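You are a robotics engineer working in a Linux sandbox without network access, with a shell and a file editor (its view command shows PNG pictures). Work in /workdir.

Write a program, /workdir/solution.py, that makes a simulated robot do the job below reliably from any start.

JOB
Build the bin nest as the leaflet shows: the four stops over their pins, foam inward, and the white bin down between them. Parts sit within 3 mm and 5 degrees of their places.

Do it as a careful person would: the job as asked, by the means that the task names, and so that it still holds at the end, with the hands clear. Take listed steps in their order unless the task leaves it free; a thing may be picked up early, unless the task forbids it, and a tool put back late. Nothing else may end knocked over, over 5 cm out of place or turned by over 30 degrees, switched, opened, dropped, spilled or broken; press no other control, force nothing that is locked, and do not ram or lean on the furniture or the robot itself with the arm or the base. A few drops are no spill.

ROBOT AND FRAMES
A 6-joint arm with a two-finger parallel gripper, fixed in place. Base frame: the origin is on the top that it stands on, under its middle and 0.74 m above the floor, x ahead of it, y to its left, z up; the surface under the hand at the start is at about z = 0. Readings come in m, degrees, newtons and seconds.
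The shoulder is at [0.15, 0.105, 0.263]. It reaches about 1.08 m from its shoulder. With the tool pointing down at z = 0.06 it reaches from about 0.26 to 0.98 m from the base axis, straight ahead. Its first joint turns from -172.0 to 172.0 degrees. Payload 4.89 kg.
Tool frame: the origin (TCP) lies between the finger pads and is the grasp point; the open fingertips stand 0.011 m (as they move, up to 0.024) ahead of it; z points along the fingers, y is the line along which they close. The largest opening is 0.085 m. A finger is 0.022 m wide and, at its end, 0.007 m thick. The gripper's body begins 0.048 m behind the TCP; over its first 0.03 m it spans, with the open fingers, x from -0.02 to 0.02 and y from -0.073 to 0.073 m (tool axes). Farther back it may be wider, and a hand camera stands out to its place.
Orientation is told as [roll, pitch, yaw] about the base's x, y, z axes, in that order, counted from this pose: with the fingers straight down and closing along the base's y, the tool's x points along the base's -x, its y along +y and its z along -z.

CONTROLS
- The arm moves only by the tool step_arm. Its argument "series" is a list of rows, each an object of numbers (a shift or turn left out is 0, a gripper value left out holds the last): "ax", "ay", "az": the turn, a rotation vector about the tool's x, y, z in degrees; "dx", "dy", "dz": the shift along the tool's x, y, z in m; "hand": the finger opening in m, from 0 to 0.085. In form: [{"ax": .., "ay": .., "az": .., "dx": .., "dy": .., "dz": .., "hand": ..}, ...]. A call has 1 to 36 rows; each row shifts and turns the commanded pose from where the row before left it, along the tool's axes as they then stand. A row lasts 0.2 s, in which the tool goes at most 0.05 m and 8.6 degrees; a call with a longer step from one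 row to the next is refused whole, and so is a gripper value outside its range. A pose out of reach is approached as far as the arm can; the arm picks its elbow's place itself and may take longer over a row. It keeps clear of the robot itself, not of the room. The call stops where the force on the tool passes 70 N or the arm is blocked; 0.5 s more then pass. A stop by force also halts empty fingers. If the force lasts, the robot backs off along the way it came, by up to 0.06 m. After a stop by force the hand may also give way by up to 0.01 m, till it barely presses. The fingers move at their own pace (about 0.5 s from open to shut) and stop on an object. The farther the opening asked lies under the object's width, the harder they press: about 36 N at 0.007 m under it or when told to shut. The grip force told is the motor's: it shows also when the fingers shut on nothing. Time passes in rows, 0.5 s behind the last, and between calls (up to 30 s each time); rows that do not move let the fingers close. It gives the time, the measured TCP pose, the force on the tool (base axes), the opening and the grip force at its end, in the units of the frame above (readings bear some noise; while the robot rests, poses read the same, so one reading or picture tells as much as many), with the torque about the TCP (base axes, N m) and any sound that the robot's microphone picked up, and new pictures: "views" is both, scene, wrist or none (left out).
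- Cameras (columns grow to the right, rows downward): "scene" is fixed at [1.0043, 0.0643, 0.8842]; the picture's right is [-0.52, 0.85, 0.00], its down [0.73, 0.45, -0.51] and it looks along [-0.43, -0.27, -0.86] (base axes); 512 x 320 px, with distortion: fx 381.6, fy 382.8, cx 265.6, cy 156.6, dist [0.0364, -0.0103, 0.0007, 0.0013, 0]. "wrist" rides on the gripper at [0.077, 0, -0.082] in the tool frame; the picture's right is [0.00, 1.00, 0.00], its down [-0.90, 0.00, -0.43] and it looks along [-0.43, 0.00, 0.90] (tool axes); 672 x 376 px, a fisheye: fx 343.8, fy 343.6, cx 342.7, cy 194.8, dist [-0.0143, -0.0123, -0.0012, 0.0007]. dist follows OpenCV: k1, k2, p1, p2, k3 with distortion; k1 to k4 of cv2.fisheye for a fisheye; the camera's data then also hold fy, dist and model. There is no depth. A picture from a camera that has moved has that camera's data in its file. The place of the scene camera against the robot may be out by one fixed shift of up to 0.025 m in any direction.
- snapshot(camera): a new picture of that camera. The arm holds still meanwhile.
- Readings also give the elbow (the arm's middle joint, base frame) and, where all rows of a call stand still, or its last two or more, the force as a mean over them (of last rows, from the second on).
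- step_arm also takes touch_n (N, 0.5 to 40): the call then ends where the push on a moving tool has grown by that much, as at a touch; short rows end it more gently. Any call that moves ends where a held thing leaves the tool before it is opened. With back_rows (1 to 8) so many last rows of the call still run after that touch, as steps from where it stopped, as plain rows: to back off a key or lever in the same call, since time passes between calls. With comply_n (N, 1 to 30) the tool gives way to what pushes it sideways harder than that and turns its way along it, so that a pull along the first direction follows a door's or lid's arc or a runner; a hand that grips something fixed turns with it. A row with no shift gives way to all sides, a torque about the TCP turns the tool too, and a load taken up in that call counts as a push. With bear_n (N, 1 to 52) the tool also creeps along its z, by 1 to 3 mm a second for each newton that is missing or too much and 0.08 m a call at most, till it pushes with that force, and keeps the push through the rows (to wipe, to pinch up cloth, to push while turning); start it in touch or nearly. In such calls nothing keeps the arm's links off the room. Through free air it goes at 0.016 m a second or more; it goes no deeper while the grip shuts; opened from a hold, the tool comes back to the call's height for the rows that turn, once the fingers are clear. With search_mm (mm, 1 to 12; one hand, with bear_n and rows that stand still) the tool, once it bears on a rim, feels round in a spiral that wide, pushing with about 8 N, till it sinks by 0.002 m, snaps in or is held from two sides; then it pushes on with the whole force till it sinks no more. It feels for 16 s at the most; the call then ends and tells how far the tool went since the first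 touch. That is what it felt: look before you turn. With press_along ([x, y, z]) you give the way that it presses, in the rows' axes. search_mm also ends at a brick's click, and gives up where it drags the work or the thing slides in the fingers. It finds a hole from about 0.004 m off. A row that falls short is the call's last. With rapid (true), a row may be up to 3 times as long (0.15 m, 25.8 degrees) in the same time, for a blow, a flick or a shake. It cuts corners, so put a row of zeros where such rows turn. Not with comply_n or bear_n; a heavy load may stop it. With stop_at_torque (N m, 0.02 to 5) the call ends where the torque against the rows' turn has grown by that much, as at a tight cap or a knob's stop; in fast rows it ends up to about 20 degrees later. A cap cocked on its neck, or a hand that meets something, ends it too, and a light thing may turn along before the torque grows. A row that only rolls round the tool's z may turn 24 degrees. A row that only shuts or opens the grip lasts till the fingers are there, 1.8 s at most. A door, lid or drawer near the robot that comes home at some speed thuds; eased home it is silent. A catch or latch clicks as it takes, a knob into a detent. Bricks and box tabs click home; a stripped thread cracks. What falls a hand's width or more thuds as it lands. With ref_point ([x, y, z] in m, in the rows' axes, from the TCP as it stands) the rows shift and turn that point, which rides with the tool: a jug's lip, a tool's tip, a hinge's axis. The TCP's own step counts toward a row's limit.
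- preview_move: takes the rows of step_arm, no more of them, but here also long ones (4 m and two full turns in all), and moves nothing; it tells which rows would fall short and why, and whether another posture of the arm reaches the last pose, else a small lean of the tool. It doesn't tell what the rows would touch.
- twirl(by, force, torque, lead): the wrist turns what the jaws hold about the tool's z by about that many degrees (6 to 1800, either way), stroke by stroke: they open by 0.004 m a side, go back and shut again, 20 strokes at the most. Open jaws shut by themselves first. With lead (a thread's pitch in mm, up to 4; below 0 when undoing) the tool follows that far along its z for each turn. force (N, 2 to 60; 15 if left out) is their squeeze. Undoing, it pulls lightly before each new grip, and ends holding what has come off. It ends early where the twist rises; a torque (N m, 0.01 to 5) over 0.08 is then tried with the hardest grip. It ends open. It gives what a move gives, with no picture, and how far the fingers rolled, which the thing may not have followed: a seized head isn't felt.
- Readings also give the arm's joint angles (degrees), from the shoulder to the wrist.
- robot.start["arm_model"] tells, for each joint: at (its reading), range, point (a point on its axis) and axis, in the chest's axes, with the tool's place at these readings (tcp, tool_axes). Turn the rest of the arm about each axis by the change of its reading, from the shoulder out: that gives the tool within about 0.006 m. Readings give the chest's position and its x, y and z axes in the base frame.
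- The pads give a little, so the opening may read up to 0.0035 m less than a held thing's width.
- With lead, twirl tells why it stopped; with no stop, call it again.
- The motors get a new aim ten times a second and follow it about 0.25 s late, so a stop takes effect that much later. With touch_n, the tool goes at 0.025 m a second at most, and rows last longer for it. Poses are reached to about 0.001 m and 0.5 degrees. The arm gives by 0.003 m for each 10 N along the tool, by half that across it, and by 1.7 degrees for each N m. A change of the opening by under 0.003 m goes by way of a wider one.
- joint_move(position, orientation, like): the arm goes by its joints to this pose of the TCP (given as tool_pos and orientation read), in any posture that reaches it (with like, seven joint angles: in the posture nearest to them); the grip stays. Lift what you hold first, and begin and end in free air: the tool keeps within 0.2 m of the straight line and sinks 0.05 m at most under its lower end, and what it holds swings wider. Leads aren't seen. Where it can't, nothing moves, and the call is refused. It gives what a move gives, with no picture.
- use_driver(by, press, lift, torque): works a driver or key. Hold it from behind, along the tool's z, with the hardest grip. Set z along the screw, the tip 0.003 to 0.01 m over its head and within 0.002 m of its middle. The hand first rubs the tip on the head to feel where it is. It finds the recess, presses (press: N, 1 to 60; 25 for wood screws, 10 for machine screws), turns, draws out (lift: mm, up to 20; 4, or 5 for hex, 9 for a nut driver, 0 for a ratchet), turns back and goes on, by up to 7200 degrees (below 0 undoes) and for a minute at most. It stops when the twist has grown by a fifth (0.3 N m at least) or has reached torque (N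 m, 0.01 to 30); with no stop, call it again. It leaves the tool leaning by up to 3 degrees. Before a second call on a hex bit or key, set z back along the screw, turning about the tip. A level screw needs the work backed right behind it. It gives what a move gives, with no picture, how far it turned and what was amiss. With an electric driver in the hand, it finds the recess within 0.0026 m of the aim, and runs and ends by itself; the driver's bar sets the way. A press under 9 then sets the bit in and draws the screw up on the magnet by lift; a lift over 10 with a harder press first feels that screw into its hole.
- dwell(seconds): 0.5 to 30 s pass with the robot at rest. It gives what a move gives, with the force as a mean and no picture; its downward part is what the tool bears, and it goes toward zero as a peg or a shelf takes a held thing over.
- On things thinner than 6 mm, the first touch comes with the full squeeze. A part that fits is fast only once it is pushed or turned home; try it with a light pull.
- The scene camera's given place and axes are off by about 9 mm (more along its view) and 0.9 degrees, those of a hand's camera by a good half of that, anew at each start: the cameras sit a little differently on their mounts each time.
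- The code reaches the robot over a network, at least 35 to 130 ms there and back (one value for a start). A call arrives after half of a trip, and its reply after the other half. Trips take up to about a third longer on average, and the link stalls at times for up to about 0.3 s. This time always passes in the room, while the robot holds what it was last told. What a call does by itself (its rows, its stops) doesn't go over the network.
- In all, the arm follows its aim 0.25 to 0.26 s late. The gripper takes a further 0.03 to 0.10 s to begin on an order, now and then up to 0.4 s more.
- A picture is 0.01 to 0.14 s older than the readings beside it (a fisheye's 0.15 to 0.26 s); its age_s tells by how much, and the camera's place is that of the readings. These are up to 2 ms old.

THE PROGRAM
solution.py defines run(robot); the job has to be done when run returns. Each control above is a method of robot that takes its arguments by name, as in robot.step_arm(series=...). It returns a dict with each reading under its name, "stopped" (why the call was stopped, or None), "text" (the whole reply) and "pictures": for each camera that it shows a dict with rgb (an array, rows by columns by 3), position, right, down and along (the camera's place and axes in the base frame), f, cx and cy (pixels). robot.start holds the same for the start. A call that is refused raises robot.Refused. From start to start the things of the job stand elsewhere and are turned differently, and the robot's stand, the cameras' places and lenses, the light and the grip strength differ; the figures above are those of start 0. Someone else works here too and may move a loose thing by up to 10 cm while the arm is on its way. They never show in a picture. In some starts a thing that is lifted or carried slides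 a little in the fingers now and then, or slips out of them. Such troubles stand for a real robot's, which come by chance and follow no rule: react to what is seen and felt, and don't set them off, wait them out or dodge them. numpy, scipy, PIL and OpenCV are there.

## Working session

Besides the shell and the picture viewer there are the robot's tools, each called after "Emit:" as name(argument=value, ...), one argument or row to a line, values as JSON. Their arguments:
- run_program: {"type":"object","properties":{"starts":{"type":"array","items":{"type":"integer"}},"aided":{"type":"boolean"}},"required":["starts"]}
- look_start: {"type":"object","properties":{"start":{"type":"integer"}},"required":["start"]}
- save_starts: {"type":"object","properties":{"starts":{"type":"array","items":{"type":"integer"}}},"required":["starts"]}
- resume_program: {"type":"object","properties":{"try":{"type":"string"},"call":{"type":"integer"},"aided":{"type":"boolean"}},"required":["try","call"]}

Start 0 reads:
time_s: 0.0
tool_pos: [0.5576, -0.2519, 0.2455]
orientation: [0.0, 0.0, 0.0]
contact_force: [-0.2, -0.6, 0.2]
torque: [0.04, 0.0, 0.02]
opening: 0.0854
grasp_force: 0.0
joint angles: [-40.8, 13.3, 0.0, 105.5, 118.8, 90.0, -40.8]
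elbow: [0.1375, -0.0624, 0.6772]
chest position: [-0.0001, -0.0001, 0.2629]
chest axes: [[1.0, 0.0, 0.0], [0.0, 1.0, 0.0], [0.0, 0.0, 1.0]]
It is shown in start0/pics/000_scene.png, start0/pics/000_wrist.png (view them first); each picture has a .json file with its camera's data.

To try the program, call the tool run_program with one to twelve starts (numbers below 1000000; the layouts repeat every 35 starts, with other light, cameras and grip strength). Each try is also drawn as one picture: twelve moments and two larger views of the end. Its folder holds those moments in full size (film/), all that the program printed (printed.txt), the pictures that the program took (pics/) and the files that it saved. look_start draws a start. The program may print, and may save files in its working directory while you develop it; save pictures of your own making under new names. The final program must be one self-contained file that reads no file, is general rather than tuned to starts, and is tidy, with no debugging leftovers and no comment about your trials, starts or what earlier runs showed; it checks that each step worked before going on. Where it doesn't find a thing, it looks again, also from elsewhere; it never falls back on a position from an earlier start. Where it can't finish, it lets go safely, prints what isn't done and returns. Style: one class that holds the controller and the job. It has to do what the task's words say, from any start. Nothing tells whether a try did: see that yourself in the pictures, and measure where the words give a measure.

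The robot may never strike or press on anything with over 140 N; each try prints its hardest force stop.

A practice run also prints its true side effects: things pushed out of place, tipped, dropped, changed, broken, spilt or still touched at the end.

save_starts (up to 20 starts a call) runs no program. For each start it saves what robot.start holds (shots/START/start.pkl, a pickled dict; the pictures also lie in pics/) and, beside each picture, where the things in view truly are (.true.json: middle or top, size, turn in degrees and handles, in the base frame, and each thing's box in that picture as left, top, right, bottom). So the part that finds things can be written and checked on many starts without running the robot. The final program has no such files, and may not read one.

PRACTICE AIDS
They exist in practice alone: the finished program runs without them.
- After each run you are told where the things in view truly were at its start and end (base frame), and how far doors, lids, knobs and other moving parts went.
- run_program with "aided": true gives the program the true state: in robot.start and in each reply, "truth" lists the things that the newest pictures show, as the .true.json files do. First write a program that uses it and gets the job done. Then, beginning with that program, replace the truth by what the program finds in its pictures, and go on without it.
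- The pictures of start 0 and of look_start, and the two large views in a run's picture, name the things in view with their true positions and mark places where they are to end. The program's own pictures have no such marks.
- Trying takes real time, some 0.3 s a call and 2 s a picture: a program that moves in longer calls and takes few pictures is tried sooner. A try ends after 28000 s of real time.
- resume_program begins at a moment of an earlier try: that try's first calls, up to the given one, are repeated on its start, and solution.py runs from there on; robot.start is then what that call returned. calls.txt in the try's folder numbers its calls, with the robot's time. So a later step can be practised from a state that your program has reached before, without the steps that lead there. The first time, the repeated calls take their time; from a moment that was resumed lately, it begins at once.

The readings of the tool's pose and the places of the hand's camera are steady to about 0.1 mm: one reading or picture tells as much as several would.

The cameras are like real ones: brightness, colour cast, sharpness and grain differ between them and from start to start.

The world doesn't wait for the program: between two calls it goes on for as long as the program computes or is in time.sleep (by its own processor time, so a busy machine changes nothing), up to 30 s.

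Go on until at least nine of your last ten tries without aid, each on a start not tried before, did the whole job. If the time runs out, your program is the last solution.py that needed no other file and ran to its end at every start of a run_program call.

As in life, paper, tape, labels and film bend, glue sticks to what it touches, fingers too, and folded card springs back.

```bash
cd /workdir; ls -laR . | head -60; cat start0/pics/*.json; nproc; free -g; python3 -c "import cv2, scipy, numpy; print(cv2.__version__, scipy.__version__, numpy.__version__)"
```

```text
.:
total 16
drwxr-xr-x  4 agent agent 4096 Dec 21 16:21 .
drwxr-xr-x 22 root  root  4096 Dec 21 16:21 ..
drwxr-xr-x  2 agent agent 4096 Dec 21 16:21 pics
drwxr-xr-x  3 agent agent 4096 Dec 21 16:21 start0

./pics:
total 8
drwxr-xr-x 2 agent agent 4096 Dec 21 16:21 .
drwxr-xr-x 4 agent agent 4096 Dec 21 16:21 ..

./start0:
total 12
drwxr-xr-x 3 agent agent 4096 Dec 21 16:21 .
drwxr-xr-x 4 agent agent 4096 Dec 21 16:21 ..
drwxr-xr-x 2 agent agent 4096 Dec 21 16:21 pics

./start0/pics:
total 496
drwxr-xr-x 2 agent agent   4096 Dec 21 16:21 .
drwxr-xr-x 3 agent agent   4096 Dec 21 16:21 ..
-rw-r--r-- 1 agent agent    275 Jan  1  1970 000_scene.json
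-rw-r--r-- 1 agent agent 206092 Jan  1  1970 000_scene.png
-rw-r--r-- 1 agent agent    270 Jan  1  1970 000_wrist.json
-rw-r--r-- 1 agent agent 280662 Jan  1  1970 000_wrist.png
{"position": [1.0043, 0.0643, 0.8842], "right": [-0.5244, 0.8515, 0.0], "down": [0.732, 0.4508, -0.5108], "along": [-0.4349, -0.2678, -0.8597], "f": 381.6, "cx": 265.6, "cy": 156.6, "fy": 382.8, "dist": [0.0364, -0.0103, 0.0007, 0.0013, 0], "model": "radial", "age_s": 0.123}{"position": [0.4817, -0.2514, 0.327], "right": [0.0, 1.0, 0.0001], "down": [0.9026, -0.0001, 0.4305], "along": [0.4305, 0.0001, -0.9026], "f": 343.8, "cx": 342.7, "cy": 194.8, "fy": 343.6, "dist": [-0.0143, -0.0123, -0.0012, 0.0007], "model": "fisheye", "age_s": 0.222}2
               total        used        free      shared  buff/cache   available
Mem:               3           0           3           0           0           3
Swap:              0           0           0
4.12.0 1.16.1 2.3.5
```

View /workdir/start0/pics/000_scene.png

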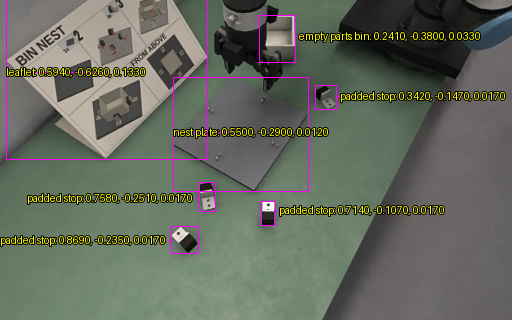

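View /workdir/start0/pics/000_wrist.png

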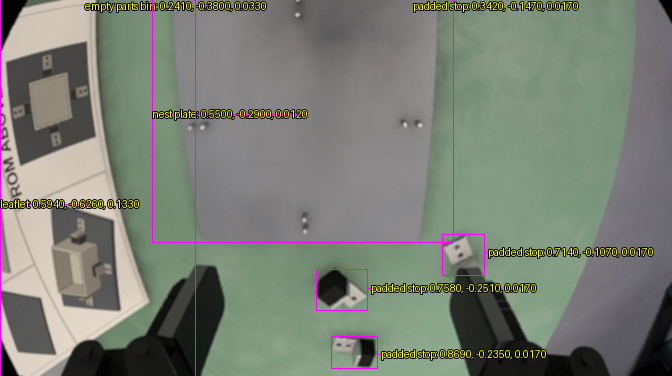

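Emit:
save_starts(
  starts=[0,1,2,3,4,5,6,7,8,9,10,11,12,13,14,15,16,17,18,19],
)

```text
shots/0: start.pkl, pics/000_scene.true.json, pics/000_wrist.true.json
shots/1: start.pkl, pics/000_scene.true.json, pics/000_wrist.true.json
shots/2: start.pkl, pics/000_scene.true.json, pics/000_wrist.true.json
shots/3: start.pkl, pics/000_scene.true.json, pics/000_wrist.true.json
shots/4: start.pkl, pics/000_scene.true.json, pics/000_wrist.true.json
shots/5: start.pkl, pics/000_scene.true.json, pics/000_wrist.true.json
shots/6: start.pkl, pics/000_scene.true.json, pics/000_wrist.true.json
shots/7: start.pkl, pics/000_scene.true.json, pics/000_wrist.true.json
shots/8: start.pkl, pics/000_scene.true.json, pics/000_wrist.true.json
shots/9: start.pkl, pics/000_scene.true.json, pics/000_wrist.true.json
shots/10: start.pkl, pics/000_scene.true.json, pics/000_wrist.true.json
shots/11: start.pkl, pics/000_scene.true.json, pics/000_wrist.true.json
shots/12: start.pkl, pics/000_scene.true.json, pics/000_wrist.true.json
shots/13: start.pkl, pics/000_scene.true.json, pics/000_wrist.true.json
shots/14: start.pkl, pics/000_scene.true.json, pics/000_wrist.true.json
shots/15: start.pkl, pics/000_scene.true.json, pics/000_wrist.true.json
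shots/16: start.pkl, pics/000_scene.true.json, pics/000_wrist.true.json
shots/17: start.pkl, pics/000_scene.true.json, pics/000_wrist.true.json
shots/18: start.pkl, pics/000_scene.true.json, pics/000_wrist.true.json
shots/19: start.pkl, pics/000_scene.true.json, pics/000_wrist.true.json
```

Emit:
look_start(
  start=1,
)

```text
time_s: 0.0
tool_pos: [0.4973, -0.2334, 0.3091]
orientation: [0.0, 0.0, 0.0]
contact_force: [-0.3, -0.3, -0.8]
torque: [-0.03, 0.02, 0.0]
opening: 0.0851
grasp_force: 0.0
joint angles: [-43.8, 1.3, 0.0, 109.1, 110.4, 90.0, -43.8]
elbow: [0.0712, -0.0029, 0.6876]
chest position: [0.0001, 0.0, 0.2629]
chest axes: [[1.0, 0.0, 0.0], [0.0, 1.0, 0.0], [0.0, 0.0, 1.0]]
pictures: runs/002_start1/pics/000_scene.png, runs/002_start1/pics/000_wrist.png
```

```bash
cd /workdir; ls -R shots/0 runs; cat shots/0/pics/*.true.json; python3 -c "
import pickle
d=pickle.load(open('shots/0/start.pkl','rb'))
for k,v in d.items():
    if k=='pictures':
        for c,p in v.items():
            print(c,{a:(b if a!='rgb' else b.shape) for a,b in p.items()})
    else: print(k,v)
"
```

```text
runs:
002_start1

runs/002_start1:
pics

runs/002_start1/pics:
000_scene.json
000_scene.png
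000_wrist.json
000_wrist.png

shots/0:
pics
start.pkl

shots/0/pics:
000_scene.json
000_scene.png
000_scene.true.json
000_wrist.json
000_wrist.png
000_wrist.true.json
{"time_s": 0.0, "things": [{"name": "padded stop", "centre": [0.714, -0.107, 0.017], "size": [0.057, 0.029, 0.034], "yaw": -150.0, "tilt": 1, "foot_top_z": [0.0, 0.035], "box": [261, 201, 275, 225]}, {"name": "padded stop", "centre": [0.869, -0.235, 0.017], "size": [0.057, 0.029, 0.034], "yaw": -101.0, "tilt": 1, "foot_top_z": [0.0, 0.035], "box": [171, 226, 198, 253]}, {"name": "padded stop", "centre": [0.758, -0.251, 0.017], "size": [0.057, 0.029, 0.034], "yaw": 44.0, "tilt": 1, "foot_top_z": [0.0, 0.035], "box": [199, 182, 215, 211]}, {"name": "padded stop", "centre": [0.342, -0.147, 0.017], "size": [0.057, 0.029, 0.034], "yaw": 64.0, "tilt": 1, "foot_top_z": [0.0, 0.035], "box": [315, 85, 336, 109]}, {"name": "empty parts bin", "centre": [0.241, -0.38, 0.033], "size": [0.127, 0.12, 0.066], "yaw": -149.0, "tilt": 0, "foot_top_z": [0.0, 0.066], "box": [259, 15, 295, 62]}, {"name": "nest plate", "centre": [0.55, -0.29, 0.012], "size": [0.27, 0.25, 0.024], "yaw": 180.0, "tilt": 0, "foot_top_z": [0.0, 0.024], "box": [173, 77, 308, 191]}, {"name": "leaflet", "centre": [0.594, -0.626, 0.133], "size": [0.42, 0.193, 0.265], "yaw": 178.0, "tilt": 0, "foot_top_z": [0.0, 0.265], "box": [6, -12, 207, 159]}]}{"time_s": 0.0, "things": [{"name": "padded stop", "centre": [0.714, -0.107, 0.017], "size": [0.057, 0.029, 0.034], "yaw": -150.0, "tilt": 1, "foot_top_z": [0.0, 0.035], "box": [442, 234, 484, 275]}, {"name": "padded stop", "centre": [0.869, -0.235, 0.017], "size": [0.057, 0.029, 0.034], "yaw": -101.0, "tilt": 1, "foot_top_z": [0.0, 0.035], "box": [331, 336, 377, 368]}, {"name": "padded stop", "centre": [0.758, -0.251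, 0.017], "size": [0.057, 0.029, 0.034], "yaw": 44.0, "tilt": 1, "foot_top_z": [0.0, 0.035], "box": [316, 269, 367, 310]}, {"name": "padded stop", "centre": [0.342, -0.147, 0.017], "size": [0.057, 0.029, 0.034], "yaw": 64.0, "tilt": 1, "foot_top_z": [0.0, 0.035], "box": [413, -116, 492, -49]}, {"name": "empty parts bin", "centre": [0.241, -0.38, 0.033], "size": [0.127, 0.12, 0.066], "yaw": -149.0, "tilt": 0, "foot_top_z": [0.0, 0.066], "box": [85, -178, 305, -44]}, {"name": "nest plate", "centre": [0.55, -0.29, 0.012], "size": [0.27, 0.25, 0.024], "yaw": 180.0, "tilt": 0, "foot_top_z": [0.0, 0.024], "box": [152, -16, 453, 242]}, {"name": "leaflet", "centre": [0.594, -0.626, 0.133], "size": [0.42, 0.193, 0.265], "yaw": 178.0, "tilt": 0, "foot_top_z": [0.0, 0.265], "box": [0, -72, 195, 484]}]}stopped None
text time_s: 0.0
tool_pos: [0.5576, -0.2519, 0.2455]
orientation: [0.0, 0.0, 0.0]
contact_force: [-0.2, -0.6, 0.2]
torque: [0.04, 0.0, 0.02]
opening: 0.0854
grasp_force: 0.0
joint angles: [-40.8, 13.3, 0.0, 105.5, 118.8, 90.0, -40.8]
elbow: [0.1375, -0.0624, 0.6772]
chest position: [-0.0001, -0.0001, 0.2629]
chest axes: [[1.0, 0.0, 0.0], [0.0, 1.0, 0.0], [0.0, 0.0, 1.0]]
time_s 0.0
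tool_pos [0.5576, -0.2519, 0.2455]
orientation [0.0, 0.0, 0.0]
contact_force [-0.2, -0.6, 0.2]
torque [0.04, 0.0, 0.02]
opening 0.0854
grasp_force 0.0
joint angles [-40.8, 13.3, 0.0, 105.5, 118.8, 90.0, -40.8]
elbow [0.1375, -0.0624, 0.6772]
chest position [-0.0001, -0.0001, 0.2629]
chest axes [[1.0, 0.0, 0.0], [0.0, 1.0, 0.0], [0.0, 0.0, 1.0]]
scene {'position': array([1.0043, 0.0643, 0.8842]), 'right': array([-0.5244,  0.8515,  0.    ]), 'down': array([ 0.732 ,  0.4508, -0.5108]), 'along': array([-0.4349, -0.2678, -0.8597]), 'f': 381.6, 'cx': 265.6, 'cy': 156.6, 'fy': 382.8, 'dist': array([ 0.0364, -0.0103,  0.0007,  0.0013,  0.    ]), 'model': 'radial', 'age_s': 0.123, 'rgb': (320, 512, 3)}
wrist {'position': array([ 0.4817, -0.2514,  0.327 ]), 'right': array([0.e+00, 1.e+00, 1.e-04]), 'down': array([ 9.026e-01, -1.000e-04,  4.305e-01]), 'along': array([ 4.305e-01,  1.000e-04, -9.026e-01]), 'f': 343.8, 'cx': 342.7, 'cy': 194.8, 'fy': 343.6, 'dist': array([-0.0143, -0.0123, -0.0012,  0.0007]), 'model': 'fisheye', 'age_s': 0.222, 'rgb': (376, 672, 3)}
arm_model {'at': [-40.76, 13.32, 0.0, 105.47, 118.79, 90.0, -40.76], 'range': [[-170.0, 170.0], [-95.0, 112.0], [0.0, 0.0], [2.0, 164.0], [-66.0, 273.0], [-170.0, 170.0], [-175.0, 175.0]], 'point': [[0.06, 0.0, 0.0], [0.1501, 0.1045, 0.0], [0.1501, 0.1045, 0.0], [0.1387, -0.0586, 0.4136], [0.3989, -0.2829, 0.2248], [0.4819, -0.1867, 0.2248], [0.5576, -0.252, 0.1248]], 'axis': [[0.0, 0.0, 1.0], [0.6529, 0.7574, 0.0], [0.0, 0.0, 0.0], [0.6529, 0.7574, 0.0], [-0.6529, -0.7574, 0.0], [-0.7574, 0.6529, 0.0], [0.0, 0.0, -1.0]], 'slides': [False, False, False, False, False, False, False], 'tcp': [0.5576, -0.252, -0.0173], 'tool_axes': [[-1.0, 0.0, 0.0], [0.0, 1.0, 0.0], [0.0, 0.0, -1.0]]}
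```

View /workdir/runs/002_start1/pics/000_scene.png

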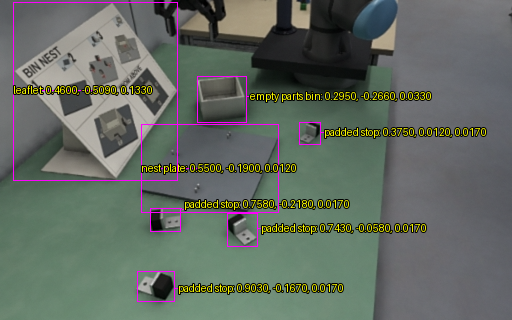

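View /workdir/runs/002_start1/pics/000_wrist.png

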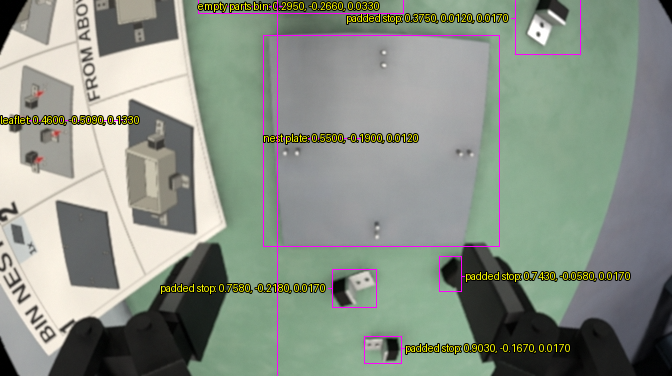

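```bash
cd /workdir; cat > mont.py <<'E'
import pickle, json, numpy as np, cv2
ims=[];ws=[]
for s in range(20):
    d=pickle.load(open(f'shots/{s}/start.pkl','rb'))
    ims.append(d['pictures']['scene']['rgb'][:,:,::-1]); ws.append(d['pictures']['wrist']['rgb'][:,:,::-1])
    t=json.load(open(f'shots/{s}/pics/000_scene.true.json'))['things']
    print(s,d['tool_pos'],d['orientation'],d['pictures']['scene']['position'],d['pictures']['scene']['rgb'].shape, d['pictures']['wrist']['rgb'].shape, d['joint angles'])
    for x in t: print('    ',x['name'],x['centre'],x['size'],x['yaw'],x['tilt'])
for k in range(2):
    cv2.imwrite(f'pics/m_scene{k}.png',np.vstack([np.hstack(ims[k*9+i*3:k*9+i*3+3]) for i in range(3)]))
    cv2.imwrite(f'pics/m_wrist{k}.png',np.vstack([np.hstack(ws[k*9+i*3:k*9+i*3+3]) for i in range(3)]))
E
python3 mont.py
```

```text
0 [0.5576, -0.2519, 0.2455] [0.0, 0.0, 0.0] [1.0043 0.0643 0.8842] (320, 512, 3) (376, 672, 3) [-40.8, 13.3, 0.0, 105.5, 118.8, 90.0, -40.8]
     padded stop [0.714, -0.107, 0.017] [0.057, 0.029, 0.034] -150.0 1
     padded stop [0.869, -0.235, 0.017] [0.057, 0.029, 0.034] -101.0 1
     padded stop [0.758, -0.251, 0.017] [0.057, 0.029, 0.034] 44.0 1
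     padded stop [0.342, -0.147, 0.017] [0.057, 0.029, 0.034] 64.0 1
     empty parts bin [0.241, -0.38, 0.033] [0.127, 0.12, 0.066] -149.0 0
     nest plate [0.55, -0.29, 0.012] [0.27, 0.25, 0.024] 180.0 0
     leaflet [0.594, -0.626, 0.133] [0.42, 0.193, 0.265] 178.0 0
1 [0.4973, -0.2334, 0.3091] [0.0, 0.0, 0.0] [1.2753 0.1406 0.6481] (320, 512, 3) (376, 672, 3) [-43.8, 1.3, 0.0, 109.1, 110.4, 90.0, -43.8]
     padded stop [0.743, -0.058, 0.017] [0.057, 0.029, 0.034] 54.0 1
     padded stop [0.903, -0.167, 0.017] [0.057, 0.029, 0.034] -95.0 1
     padded stop [0.758, -0.218, 0.017] [0.057, 0.029, 0.034] 114.0 1
     padded stop [0.375, 0.012, 0.017] [0.057, 0.029, 0.034] -22.0 1
     empty parts bin [0.295, -0.266, 0.033] [0.127, 0.12, 0.066] -152.0 0
     nest plate [0.55, -0.19, 0.012] [0.27, 0.25, 0.024] 180.0 0
     leaflet [0.46, -0.509, 0.133] [0.42, 0.193, 0.265] -175.0 0
2 [0.4243, -0.2693, 0.241] [0.0, 0.0, 0.0] [1.2491 0.5376 0.8346] (320, 512, 3) (376, 672, 3) [-53.7, -0.2, 0.0, 121.7, 121.5, 90.0, -53.7]
     padded stop [0.604, -0.088, 0.017] [0.057, 0.029, 0.034] -155.0 1
     padded stop [0.796, -0.307, 0.017] [0.057, 0.029, 0.034] -107.0 1
     padded stop [0.717, -0.323, 0.017] [0.057, 0.029, 0.034] 133.0 1
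     padded stop [0.33, -0.118, 0.017] [0.057, 0.029, 0.034] -11.0 1
     empty parts bin [0.212, -0.367, 0.033] [0.127, 0.12, 0.066] 154.0 0
     nest plate [0.5, -0.29, 0.012] [0.27, 0.25, 0.024] 180.0 0
     leaflet [0.607, -0.569, 0.133] [0.42, 0.193, 0.265] -174.0 0
3 [0.3625, 0.2808, 0.3125] [0.0, 0.1, 0.1] [-0.1306  1.3722  0.9843] (320, 512, 3) (376, 672, 3) [23.9, -10.9, 0.0, 119.6, 108.6, 90.0, 23.9]
     padded stop [0.147, 0.788, 0.017] [0.057, 0.029, 0.034] -100.0 1
     padded stop [0.321, 0.853, 0.017] [0.057, 0.029, 0.034] 143.0 1
     padded stop [0.365, 0.749, 0.017] [0.057, 0.029, 0.034] -128.0 1
     padded stop [0.156, 0.357, 0.017] [0.057, 0.029, 0.034] 81.0 1
     empty parts bin [0.363, 0.246, 0.033] [0.127, 0.12, 0.066] -82.0 0
     leaflet [0.583, 0.445, 0.133] [0.42, 0.193, 0.265] -92.0 0
     nest plate [0.29, 0.55, 0.012] [0.27, 0.25, 0.024] -90.0 0
4 [0.2579, -0.3483, 0.2481] [0.0, 0.0, 0.0] [0.2196 0.3707 0.8099] (320, 512, 3) (376, 672, 3) [-79.9, -8.6, 0.0, 128.1, 119.5, 90.0, -79.9]
     padded stop [0.658, -0.012, 0.017] [0.057, 0.029, 0.034] -173.0 1
     padded stop [0.859, -0.114, 0.017] [0.057, 0.029, 0.034] -175.0 1
     padded stop [0.788, -0.226, 0.017] [0.057, 0.029, 0.034] -14.0 1
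     padded stop [0.41, -0.013, 0.017] [0.057, 0.029, 0.034] -9.0 1
     empty parts bin [0.297, -0.25, 0.033] [0.127, 0.12, 0.066] 173.0 0
     leaflet [0.552, -0.476, 0.133] [0.42, 0.193, 0.265] 172.0 0
     nest plate [0.55, -0.19, 0.012] [0.27, 0.25, 0.024] -180.0 0
5 [0.4614, -0.4112, 0.3282] [0.0, 0.0, 0.0] [0.8951 0.2221 0.8114] (320, 512, 3) (376, 672, 3) [-59.2, 11.2, 0.0, 95.1, 106.3, 90.0, -59.2]
     padded stop [0.695, -0.229, 0.017] [0.057, 0.029, 0.034] -155.0 1
     padded stop [0.788, -0.172, 0.017] [0.057, 0.029, 0.034] -122.0 1
     padded stop [0.704, -0.444, 0.017] [0.057, 0.029, 0.034] -54.0 1
     padded stop [0.418, -0.101, 0.017] [0.057, 0.029, 0.034] -42.0 1
     empty parts bin [0.217, -0.321, 0.033] [0.127, 0.12, 0.066] 157.0 0
     leaflet [0.573, -0.6, 0.133] [0.42, 0.193, 0.265] 178.0 0
     nest plate [0.5, -0.29, 0.012] [0.27, 0.25, 0.024] 180.0 0
6 [0.544, 0.0519, 0.2719] [0.0, 0.0, 0.0] [1.2751 0.2349 1.1276] (320, 512, 3) (376, 672, 3) [-9.9, 2.2, 0.0, 114.1, 116.3, 90.0, -9.9]
     padded stop [0.759, -0.072, 0.017] [0.057, 0.029, 0.034] -162.0 1
     padded stop [0.875, -0.184, 0.017] [0.057, 0.029, 0.034] -113.0 1
     padded stop [0.761, -0.147, 0.017] [0.057, 0.029, 0.034] 168.0 1
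     padded stop [0.366, -0.007, 0.017] [0.057, 0.029, 0.034] 52.0 1
     empty parts bin [0.28, -0.271, 0.033] [0.127, 0.12, 0.066] -157.0 0
     nest plate [0.55, -0.19, 0.012] [0.27, 0.25, 0.024] 180.0 0
7 [0.1591, -0.4344, 0.3036] [0.0, 0.0, 0.0] [ 1.1696 -0.0462  0.7068] (320, 512, 3) (376, 672, 3) [-94.7, -5.5, 0.0, 116.5, 111.0, 90.0, -94.6]
     padded stop [0.774, -0.115, 0.017] [0.057, 0.029, 0.034] 105.0 1
     padded stop [0.734, -0.295, 0.017] [0.057, 0.029, 0.034] -90.0 1
     padded stop [0.787, -0.384, 0.017] [0.057, 0.029, 0.034] 52.0 1
     padded stop [0.36, -0.145, 0.017] [0.057, 0.029, 0.034] -41.0 1
     empty parts bin [0.237, -0.342, 0.033] [0.127, 0.12, 0.066] 159.0 0
8 [0.2743, -0.3907, 0.2501] [0.0, 0.0, 0.0] [1.2562 0.3528 0.9699] (320, 512, 3) (376, 672, 3) [-78.7, -2.0, 0.0, 121.9, 119.9, 90.0, -78.7]
     padded stop [0.771, -0.216, 0.017] [0.057, 0.029, 0.034] -148.0 1
     padded stop [0.882, -0.241, 0.017] [0.057, 0.029, 0.034] -64.0 1
     padded stop [0.735, -0.391, 0.017] [0.057, 0.029, 0.034] 110.0 1
     padded stop [0.348, -0.167, 0.017] [0.057, 0.029, 0.034] -30.0 1
     empty parts bin [0.248, -0.355, 0.033] [0.127, 0.12, 0.066] -160.0 0
     leaflet [0.463, -0.614, 0.133] [0.42, 0.193, 0.265] -176.0 0
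     nest plate [0.55, -0.29, 0.012] [0.27, 0.25, 0.024] -180.0 0
9 [0.4642, -0.2477, 0.2403] [0.0, 0.0, 0.0] [1.4771 0.2303 0.7737] (320, 512, 3) (376, 672, 3) [-47.9, 2.8, 0.0, 118.8, 121.6, 90.0, -47.9]
     padded stop [0.636, -0.097, 0.017] [0.057, 0.029, 0.034] -137.0 1
     padded stop [0.749, -0.236, 0.017] [0.057, 0.029, 0.034] 22.0 1
     padded stop [0.784, -0.33, 0.017] [0.057, 0.029, 0.034] 145.0 1
     padded stop [0.42, -0.105, 0.017] [0.057, 0.029, 0.034] 0.0 1
     empty parts bin [0.3, -0.364, 0.033] [0.127, 0.12, 0.066] 177.0 0
     nest plate [0.55, -0.29, 0.012] [0.27, 0.25, 0.024] 180.0 0
     leaflet [0.6, -0.556, 0.133] [0.42, 0.193, 0.265] 177.0 0
10 [0.2476, -0.4182, 0.3083] [0.0, 0.0, 0.0] [1.0877 0.1536 0.7713] (320, 512, 3) (376, 672, 3) [-82.8, -3.9, 0.0, 114.3, 110.4, 90.0, -82.8]
     padded stop [0.768, -0.15, 0.017] [0.057, 0.029, 0.034] -127.0 1
     padded stop [0.896, -0.316, 0.017] [0.057, 0.029, 0.034] -69.0 1
     padded stop [0.783, -0.338, 0.017] [0.057, 0.029, 0.034] 108.0 1
     padded stop [0.35, -0.198, 0.017] [0.057, 0.029, 0.034] 1.0 1
     empty parts bin [0.307, -0.388, 0.033] [0.127, 0.12, 0.066] -172.0 0
     leaflet [0.585, -0.595, 0.133] [0.42, 0.193, 0.265] -173.0 0
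     nest plate [0.55, -0.29, 0.012] [0.27, 0.25, 0.024] -180.0 0
11 [0.4493, 0.3906, 0.3187] [0.0, 0.0, 0.0] [-0.0405  1.0653  0.8281] (320, 512, 3) (376, 672, 3) [31.0, 8.5, 0.0, 99.8, 108.2, 90.0, 31.0]
     padded stop [0.083, 0.638, 0.017] [0.057, 0.029, 0.034] -104.0 1
     padded stop [0.118, 0.8, 0.017] [0.057, 0.029, 0.034] 33.0 1
     padded stop [0.373, 0.797, 0.017] [0.057, 0.029, 0.034] 139.0 1
     padded stop [0.221, 0.287, 0.017] [0.057, 0.029, 0.034] 102.0 1
     empty parts bin [0.394, 0.25, 0.033] [0.127, 0.12, 0.066] -63.0 0
     leaflet [0.593, 0.635, 0.133] [0.42, 0.193, 0.265] -96.0 0
     nest plate [0.29, 0.55, 0.012] [0.27, 0.25, 0.024] -90.0 0
12 [0.4865, 0.0804, 0.2561] [0.0, 0.0, 0.0] [1.1603 0.0838 0.6682] (320, 512, 3) (376, 672, 3) [-7.3, -4.2, 0.0, 122.9, 118.8, 90.0, -7.2]
     padded stop [0.734, -0.092, 0.017] [0.057, 0.029, 0.034] -133.0 1
     padded stop [0.809, -0.197, 0.017] [0.057, 0.029, 0.034] 52.0 1
     padded stop [0.744, -0.282, 0.017] [0.057, 0.029, 0.034] -147.0 1
     padded stop [0.433, -0.119, 0.017] [0.057, 0.029, 0.034] -11.0 1
     empty parts bin [0.289, -0.357, 0.033] [0.127, 0.12, 0.066] -140.0 0
13 [0.5835, 0.124, 0.2592] [0.0, 0.0, 0.0] [1.04   0.1504 0.839 ] (320, 512, 3) (376, 672, 3) [-1.1, 9.9, 0.0, 107.5, 117.4, 90.0, -1.0]
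     padded stop [0.65, -0.099, 0.017] [0.057, 0.029, 0.034] -144.0 1
     padded stop [0.926, -0.225, 0.017] [0.057, 0.029, 0.034] -77.0 1
     padded stop [0.822, -0.305, 0.017] [0.057, 0.029, 0.034] -179.0 1
     padded stop [0.358, -0.151, 0.017] [0.057, 0.029, 0.034] 7.0 1
     empty parts bin [0.311, -0.338, 0.033] [0.127, 0.12, 0.066] -164.0 0
14 [0.291, 0.4875, 0.2675] [0.0, 0.0, 0.1] [-0.3204  1.0537  1.1512] (320, 512, 3) (376, 672, 3) [50.2, 9.5, 0.0, 106.6, 116.1, 90.0, 50.2]
     padded stop [0.182, 0.738, 0.017] [0.057, 0.029, 0.034] -62.0 1
     padded stop [0.165, 0.874, 0.017] [0.057, 0.029, 0.034] -65.0 1
     padded stop [0.301, 0.816, 0.017] [0.057, 0.029, 0.034] -143.0 1
     padded stop [0.224, 0.253, 0.017] [0.057, 0.029, 0.034] -118.0 1
     empty parts bin [0.345, 0.268, 0.033] [0.127, 0.12, 0.066] -80.0 0
     nest plate [0.29, 0.55, 0.012] [0.27, 0.25, 0.024] -90.0 0
     leaflet [0.557, 0.458, 0.133] [0.42, 0.193, 0.265] -86.0 0
15 [0.2595, 0.3852, 0.2965] [0.0, 0.0, 0.1] [-0.1372  1.3361  1.0621] (320, 512, 3) (376, 672, 3) [44.6, -6.9, 0.0, 118.8, 111.9, 90.0, 44.5]
     padded stop [0.245, 0.747, 0.017] [0.057, 0.029, 0.034] -80.0 1
     padded stop [0.256, 0.882, 0.017] [0.057, 0.029, 0.034] 1.0 1
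     padded stop [0.388, 0.787, 0.017] [0.057, 0.029, 0.034] 27.0 1
     padded stop [0.117, 0.337, 0.017] [0.057, 0.029, 0.034] -31.0 1
     empty parts bin [0.334, 0.234, 0.033] [0.127, 0.12, 0.066] -132.0 0
     nest plate [0.29, 0.55, 0.012] [0.27, 0.25, 0.024] -90.0 0
     leaflet [0.567, 0.479, 0.133] [0.42, 0.193, 0.265] -94.0 0
16 [0.57, -0.0391, 0.2398] [0.0, 0.0, 0.0] [1.1294 0.0652 0.7615] (320, 512, 3) (376, 672, 3) [-19.6, 7.8, 0.0, 113.3, 121.1, 90.0, -19.6]
     padded stop [0.77, -0.106, 0.017] [0.057, 0.029, 0.034] 43.0 1
     padded stop [0.833, -0.233, 0.017] [0.057, 0.029, 0.034] 107.0 1
     padded stop [0.78, -0.32, 0.017] [0.057, 0.029, 0.034] 141.0 1
     padded stop [0.347, -0.202, 0.017] [0.057, 0.029, 0.034] -163.0 1
     empty parts bin [0.302, -0.392, 0.033] [0.127, 0.12, 0.066] 1.0 0
     nest plate [0.55, -0.29, 0.012] [0.27, 0.25, 0.024] 180.0 0
17 [0.5919, -0.0306, 0.2485] [0.0, 0.0, 0.0] [1.1519e+00 5.0000e-04 8.0310e-01] (320, 512, 3) (376, 672, 3) [-17.9, 9.9, 0.0, 109.2, 119.2, 90.0, -17.9]
     padded stop [0.789, -0.214, 0.017] [0.057, 0.029, 0.034] -171.0 1
     padded stop [0.914, -0.221, 0.017] [0.057, 0.029, 0.034] -100.0 1
     padded stop [0.811, -0.282, 0.017] [0.057, 0.029, 0.034] 143.0 1
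     padded stop [0.334, -0.164, 0.017] [0.057, 0.029, 0.034] 1.0 1
     empty parts bin [0.269, -0.346, 0.033] [0.127, 0.12, 0.066] -139.0 0
     nest plate [0.55, -0.29, 0.012] [0.27, 0.25, 0.024] 180.0 0
18 [0.3044, -0.4113, 0.2439] [0.0, 0.0, 0.0] [-0.1002 -1.3877  1.0074] (320, 512, 3) (376, 672, 3) [-75.5, 3.1, 0.0, 117.8, 120.9, 90.0, -75.6]
     padded stop [0.263, -0.352, 0.017] [0.057, 0.029, 0.034] -59.0 1
     padded stop [0.315, -0.268, 0.017] [0.057, 0.029, 0.034] 137.0 1
     padded stop [0.35, -0.344, 0.017] [0.057, 0.029, 0.034] 20.0 1
     padded stop [0.159, -0.777, 0.017] [0.057, 0.029, 0.034] 49.0 1
     empty parts bin [0.363, -0.845, 0.033] [0.127, 0.12, 0.066] -111.0 0
     nest plate [0.29, -0.55, 0.012] [0.27, 0.25, 0.024] -90.0 0
     leaflet [0.591, -0.435, 0.133] [0.42, 0.193, 0.265] -79.0 0
19 [0.5393, 0.1212, 0.2655] [0.0, 0.0, -0.1] [1.409  0.3535 0.8622] (320, 512, 3) (376, 672, 3) [-1.5, 3.7, 0.0, 113.5, 117.2, 90.0, -1.5]
     padded stop [0.716, -0.094, 0.017] [0.057, 0.029, 0.034] -22.0 1
     padded stop [0.88, -0.201, 0.017] [0.057, 0.029, 0.034] -46.0 1
     padded stop [0.768, -0.329, 0.017] [0.057, 0.029, 0.034] 155.0 1
     padded stop [0.333, -0.221, 0.017] [0.057, 0.029, 0.034] -28.0 1
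     empty parts bin [0.283, -0.342, 0.033] [0.127, 0.12, 0.066] -168.0 0
```

View /workdir/pics/m_scene0.png

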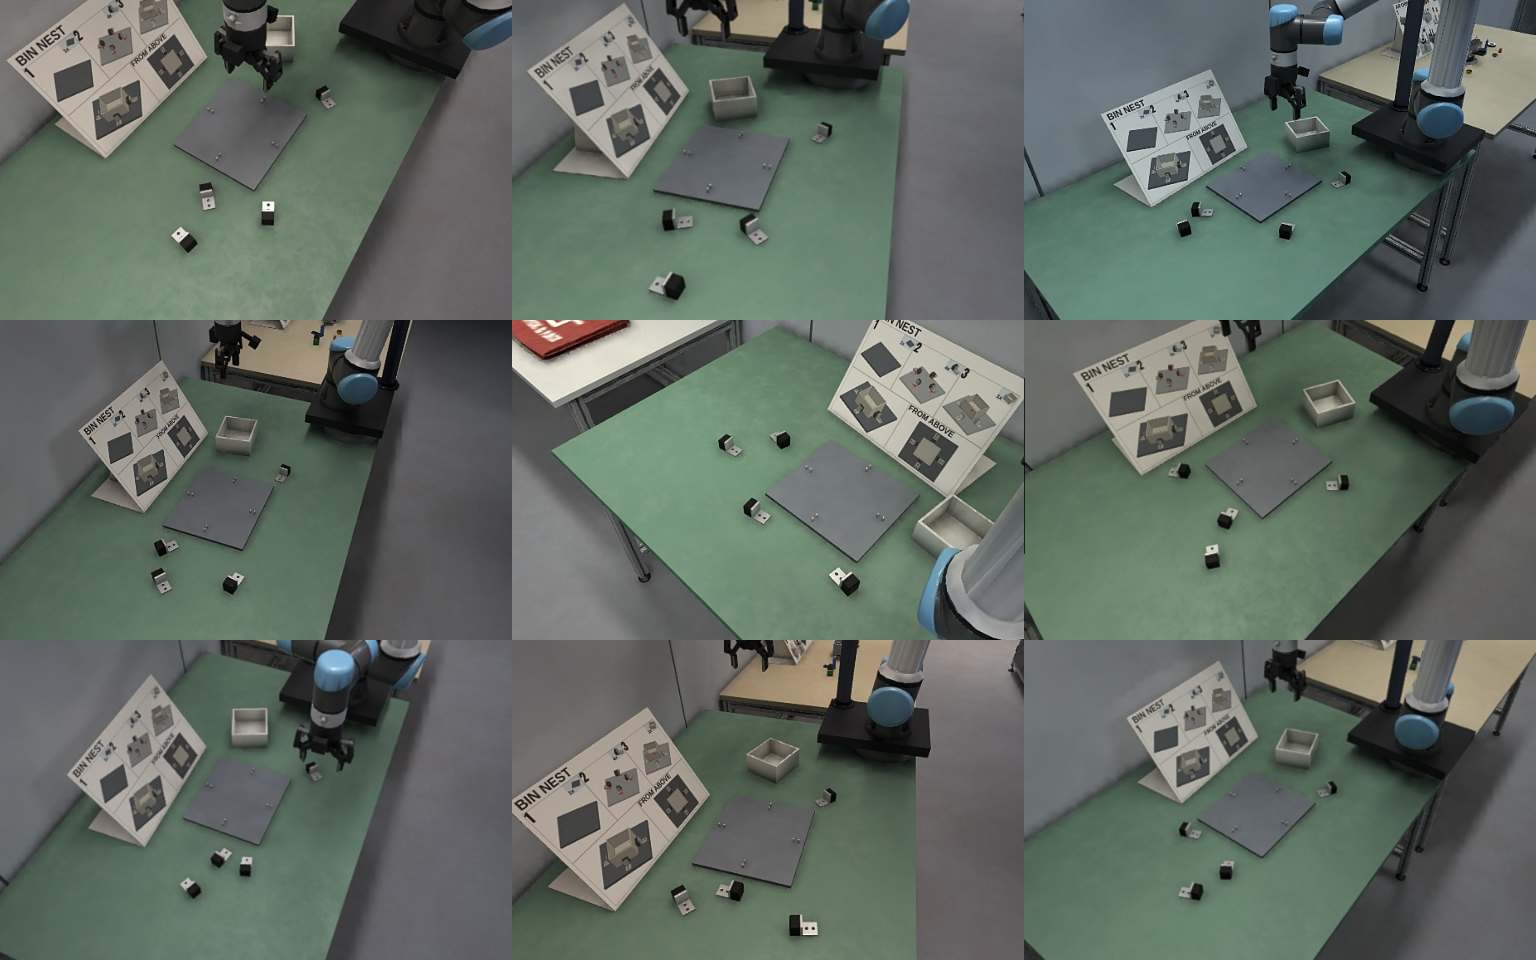

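View /workdir/pics/m_wrist0.png

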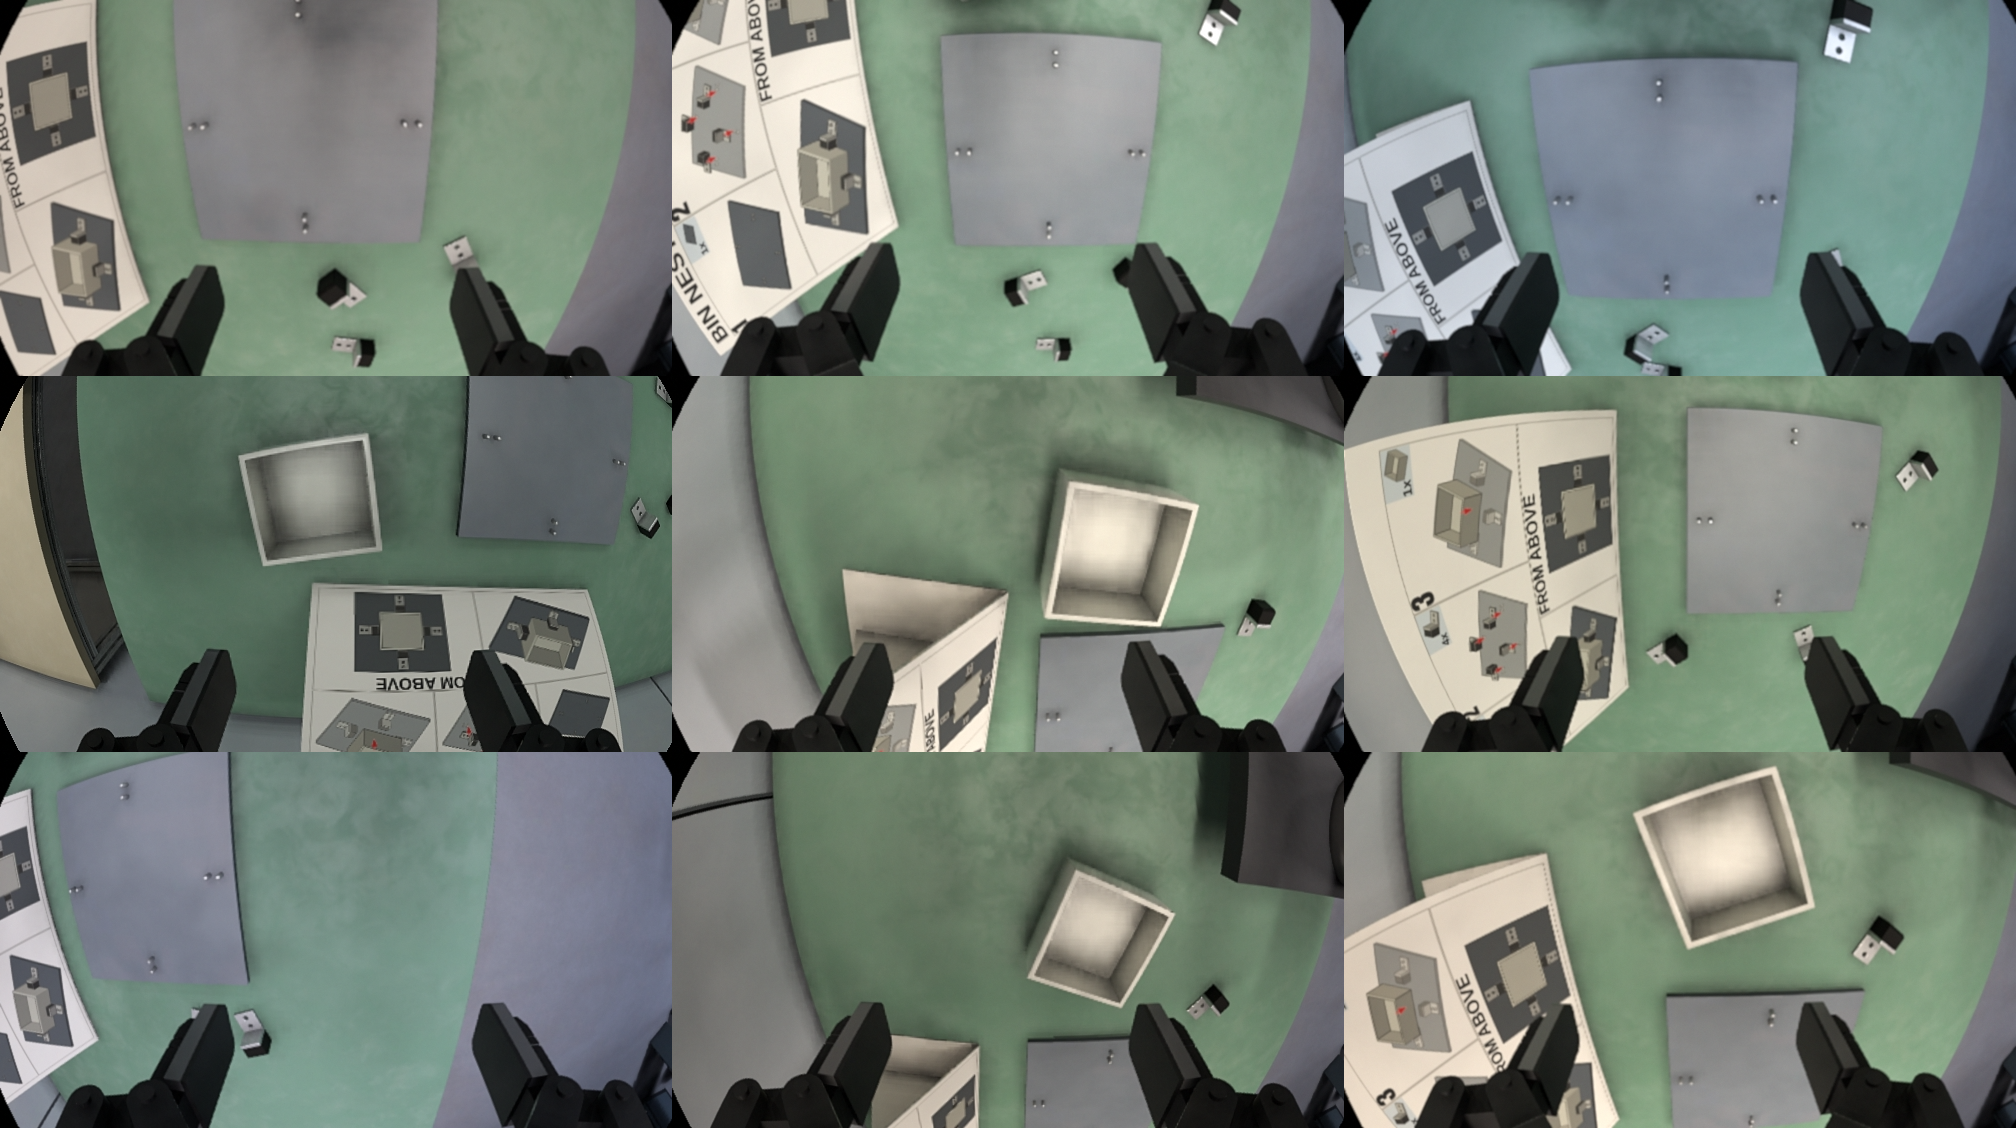

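Emit:
save_starts(
  starts=[20,21,22,23,24,25,26,27,28,29,30,31,32,33,34],
)

```text
shots/20: start.pkl, pics/000_scene.true.json, pics/000_wrist.true.json
shots/21: start.pkl, pics/000_scene.true.json, pics/000_wrist.true.json
shots/22: start.pkl, pics/000_scene.true.json, pics/000_wrist.true.json
shots/23: start.pkl, pics/000_scene.true.json, pics/000_wrist.true.json
shots/24: start.pkl, pics/000_scene.true.json, pics/000_wrist.true.json
shots/25: start.pkl, pics/000_scene.true.json, pics/000_wrist.true.json
shots/26: start.pkl, pics/000_scene.true.json, pics/000_wrist.true.json
shots/27: start.pkl, pics/000_scene.true.json, pics/000_wrist.true.json
shots/28: start.pkl, pics/000_scene.true.json, pics/000_wrist.true.json
shots/29: start.pkl, pics/000_scene.true.json, pics/000_wrist.true.json
shots/30: start.pkl, pics/000_scene.true.json, pics/000_wrist.true.json
shots/31: start.pkl, pics/000_scene.true.json, pics/000_wrist.true.json
shots/32: start.pkl, pics/000_scene.true.json, pics/000_wrist.true.json
shots/33: start.pkl, pics/000_scene.true.json, pics/000_wrist.true.json
shots/34: start.pkl, pics/000_scene.true.json, pics/000_wrist.true.json
```

```bash
cd /workdir; cat > mont2.py <<'E'
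import pickle, json, numpy as np, cv2
ims=[]
for s in range(35):
    d=pickle.load(open(f'shots/{s}/start.pkl','rb'))
    im=d['pictures']['scene']['rgb'][:,:,::-1].copy(); cv2.putText(im,str(s),(470,310),0,0.8,(0,255,255),2); ims.append(im)
    t=json.load(open(f'shots/{s}/pics/000_scene.true.json'))['things']
    if s>=20:
        print(s,d['tool_pos'],d['pictures']['scene']['position'],d['joint angles'])
        print('    ',[(x['name'][-4:],x['centre'][:2],x['yaw']) for x in t])
ims.append(ims[0]*0)
cv2.imwrite(f'pics/m_scene2.png',cv2.resize(np.vstack([np.hstack(ims[16+i*4:16+i*4+4]) for i in range(5)]),None,fx=0.8,fy=0.8,interpolation=cv2.INTER_AREA))
E
python3 mont2.py
```

```text
20 [0.5916, -0.131, 0.3255] [ 0.554  -0.8668  0.8313] [-28.0, 7.7, 0.0, 99.6, 107.3, 90.0, -28.0]
     [('stop', [0.318, -0.133], 7.0), ('stop', [0.361, -0.061], 48.0), ('stop', [0.459, 0.026], -79.0), ('stop', [0.565, -0.431], 96.0), (' bin', [0.84, -0.385], -40.0), ('late', [0.594, -0.184], -45.0), ('flet', [0.797, -0.025], -45.0)]
21 [0.5046, 0.1533, 0.3102] [0.971  0.4417 0.7312] [2.5, -2.3, 0.0, 112.5, 110.2, 90.0, 2.5]
     [('stop', [0.653, -0.006], -130.0), ('stop', [0.863, -0.193], 16.0), ('stop', [0.757, -0.219], 145.0), ('stop', [0.406, -0.012], -10.0), (' bin', [0.298, -0.229], -155.0)]
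22 [0.4311, 0.391, 0.2712] [-0.4302  1.2971  0.9533] [32.1, 9.3, 0.0, 106.3, 115.5, 90.0, 32.1]
     [('stop', [0.118, 0.751], -146.0), ('stop', [0.276, 0.91], 25.0), ('stop', [0.229, 0.76], -152.0), ('stop', [0.118, 0.365], 177.0), (' bin', [0.322, 0.237], -110.0), ('flet', [0.564, 0.58], -89.0), ('late', [0.29, 0.55], -90.0)]
23 [0.3002, -0.3103, 0.3311] [1.1325 0.3574 0.6042] [-72.2, -15.1, 0.0, 119.9, 104.9, 90.1, -72.3]
     [('stop', [0.743, -0.027], 80.0), ('stop', [0.853, -0.171], -105.0), ('stop', [0.739, -0.284], 140.0), ('stop', [0.324, -0.157], -40.0), (' bin', [0.242, -0.308], -154.0), ('flet', [0.478, -0.535], 178.0), ('late', [0.55, -0.24], 180.0)]
24 [0.2195, -0.4275, 0.3051] [1.1947 0.1745 1.0395] [-86.6, -4.1, 0.0, 115.0, 110.9, 90.0, -86.6]
     [('stop', [0.62, -0.106], 180.0), ('stop', [0.738, -0.209], 96.0), ('stop', [0.733, -0.336], -26.0), ('stop', [0.311, -0.238], -3.0), (' bin', [0.248, -0.396], -3.0), ('flet', [0.469, -0.617], 175.0), ('late', [0.5, -0.29], -180.0)]
25 [0.4149, -0.4242, 0.3008] [ 1.2498 -0.2214  0.6972] [-64.1, 9.5, 0.0, 101.3, 110.9, 90.0, -64.1]
     [('stop', [0.686, -0.079], -155.0), ('stop', [0.856, -0.139], -46.0), ('stop', [0.744, -0.246], 153.0), ('stop', [0.339, -0.229], -45.0), (' bin', [0.247, -0.34], 179.0), ('flet', [0.558, -0.589], 169.0), ('late', [0.55, -0.29], 180.0)]
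26 [0.3845, 0.4748, 0.3131] [-0.0666  1.1721  0.7129] [42.2, 11.8, 0.0, 96.5, 108.4, 90.0, 42.1]
     [('stop', [0.101, 0.685], -87.0), ('stop', [0.168, 0.76], 2.0), ('stop', [0.334, 0.818], -175.0), ('stop', [0.076, 0.377], 51.0), (' bin', [0.382, 0.267], -70.0), ('flet', [0.586, 0.486], -87.0), ('late', [0.29, 0.55], -90.0)]
27 [0.5729, 0.2759, 0.3201] [ 1.1553 -0.58    0.7207] [15.0, 12.5, 0.0, 94.6, 107.2, 90.0, 15.1]
     [('stop', [0.414, -0.282], -6.0), ('stop', [0.214, -0.237], 11.0), ('stop', [0.339, -0.094], 137.0), ('stop', [0.813, -0.189], 162.0), (' bin', [0.843, -0.018], -6.0), ('flet', [0.524, 0.15], -4.0)]
28 [0.2846, -0.3823, 0.3428] [1.0127 0.1813 0.8142] [-77.1, -7.6, 0.0, 112.3, 104.7, 90.0, -77.1]
     [('stop', [0.747, -0.148], 175.0), ('stop', [0.906, -0.356], -89.0), ('stop', [0.793, -0.407], 180.0), ('stop', [0.317, -0.238], 27.0), (' bin', [0.29, -0.384], -132.0), ('flet', [0.517, -0.631], 179.0), ('late', [0.55, -0.29], 180.0)]
29 [0.4619, -0.0928, 0.3172] [1.0612 0.0357 0.8435] [-31.9, -11.3, 0.0, 119.2, 108.0, 90.1, -32.1]
     [('stop', [0.792, -0.15], -151.0), ('stop', [0.89, -0.252], -87.0), ('stop', [0.746, -0.32], 144.0), ('stop', [0.336, -0.231], -22.0), (' bin', [0.288, -0.353], 160.0), ('late', [0.55, -0.29], 180.0)]
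30 [0.4791, 0.0549, 0.3348] [1.1179 0.2124 0.7729] [-11.0, -10.4, 0.0, 115.8, 105.4, 90.0, -11.0]
     [('stop', [0.761, -0.012], -151.0), ('stop', [0.864, -0.043], 37.0), ('stop', [0.753, -0.103], -178.0), ('stop', [0.407, 0.017], 24.0), (' bin', [0.292, -0.257], -150.0), ('late', [0.55, -0.19], 180.0)]
31 [0.4142, -0.2587, 0.2494] [ 1.0131 -1.2208  0.7596] [-53.9, -2.9, 0.0, 123.0, 120.0, 90.0, -53.9]
     [('stop', [0.311, -0.168], -74.0), ('stop', [0.372, 0.035], 36.0), ('stop', [0.439, -0.034], 24.0), ('stop', [0.628, -0.463], -56.0), (' bin', [0.854, -0.336], -50.0), ('late', [0.594, -0.184], -45.0)]
32 [0.4727, -0.0506, 0.2725] [ 0.7209 -0.86    0.8258] [-25.8, -8.1, 0.0, 123.7, 115.6, 90.0, -25.8]
     [('stop', [0.371, -0.234], 134.0), ('stop', [0.351, 0.083], 55.0), ('stop', [0.415, -0.005], -56.0), ('stop', [0.585, -0.477], 40.0), (' bin', [0.865, -0.341], -34.0), ('late', [0.594, -0.184], -45.0), ('flet', [0.794, 0.063], -41.0)]
33 [0.4958, -0.1607, 0.3136] [1.0951 0.0807 0.8193] [-37.0, -3.3, 0.0, 113.0, 109.7, 90.0, -37.0]
     [('stop', [0.72, -0.087], 19.0), ('stop', [0.873, -0.372], -64.0), ('stop', [0.802, -0.249], 108.0), ('stop', [0.421, -0.106], -41.0), (' bin', [0.269, -0.384], -156.0), ('late', [0.55, -0.29], 180.0)]
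34 [0.5342, 0.0392, 0.2688] [1.1066 0.1053 0.7969] [-11.6, 0.9, 0.0, 115.9, 116.8, 90.0, -11.6]
     [('stop', [0.68, 0.004], -139.0), ('stop', [0.803, -0.076], -79.0), ('stop', [0.81, -0.174], 154.0), ('stop', [0.37, 0.019], -179.0), (' bin', [0.273, -0.261], 160.0), ('late', [0.55, -0.19], 180.0)]
```

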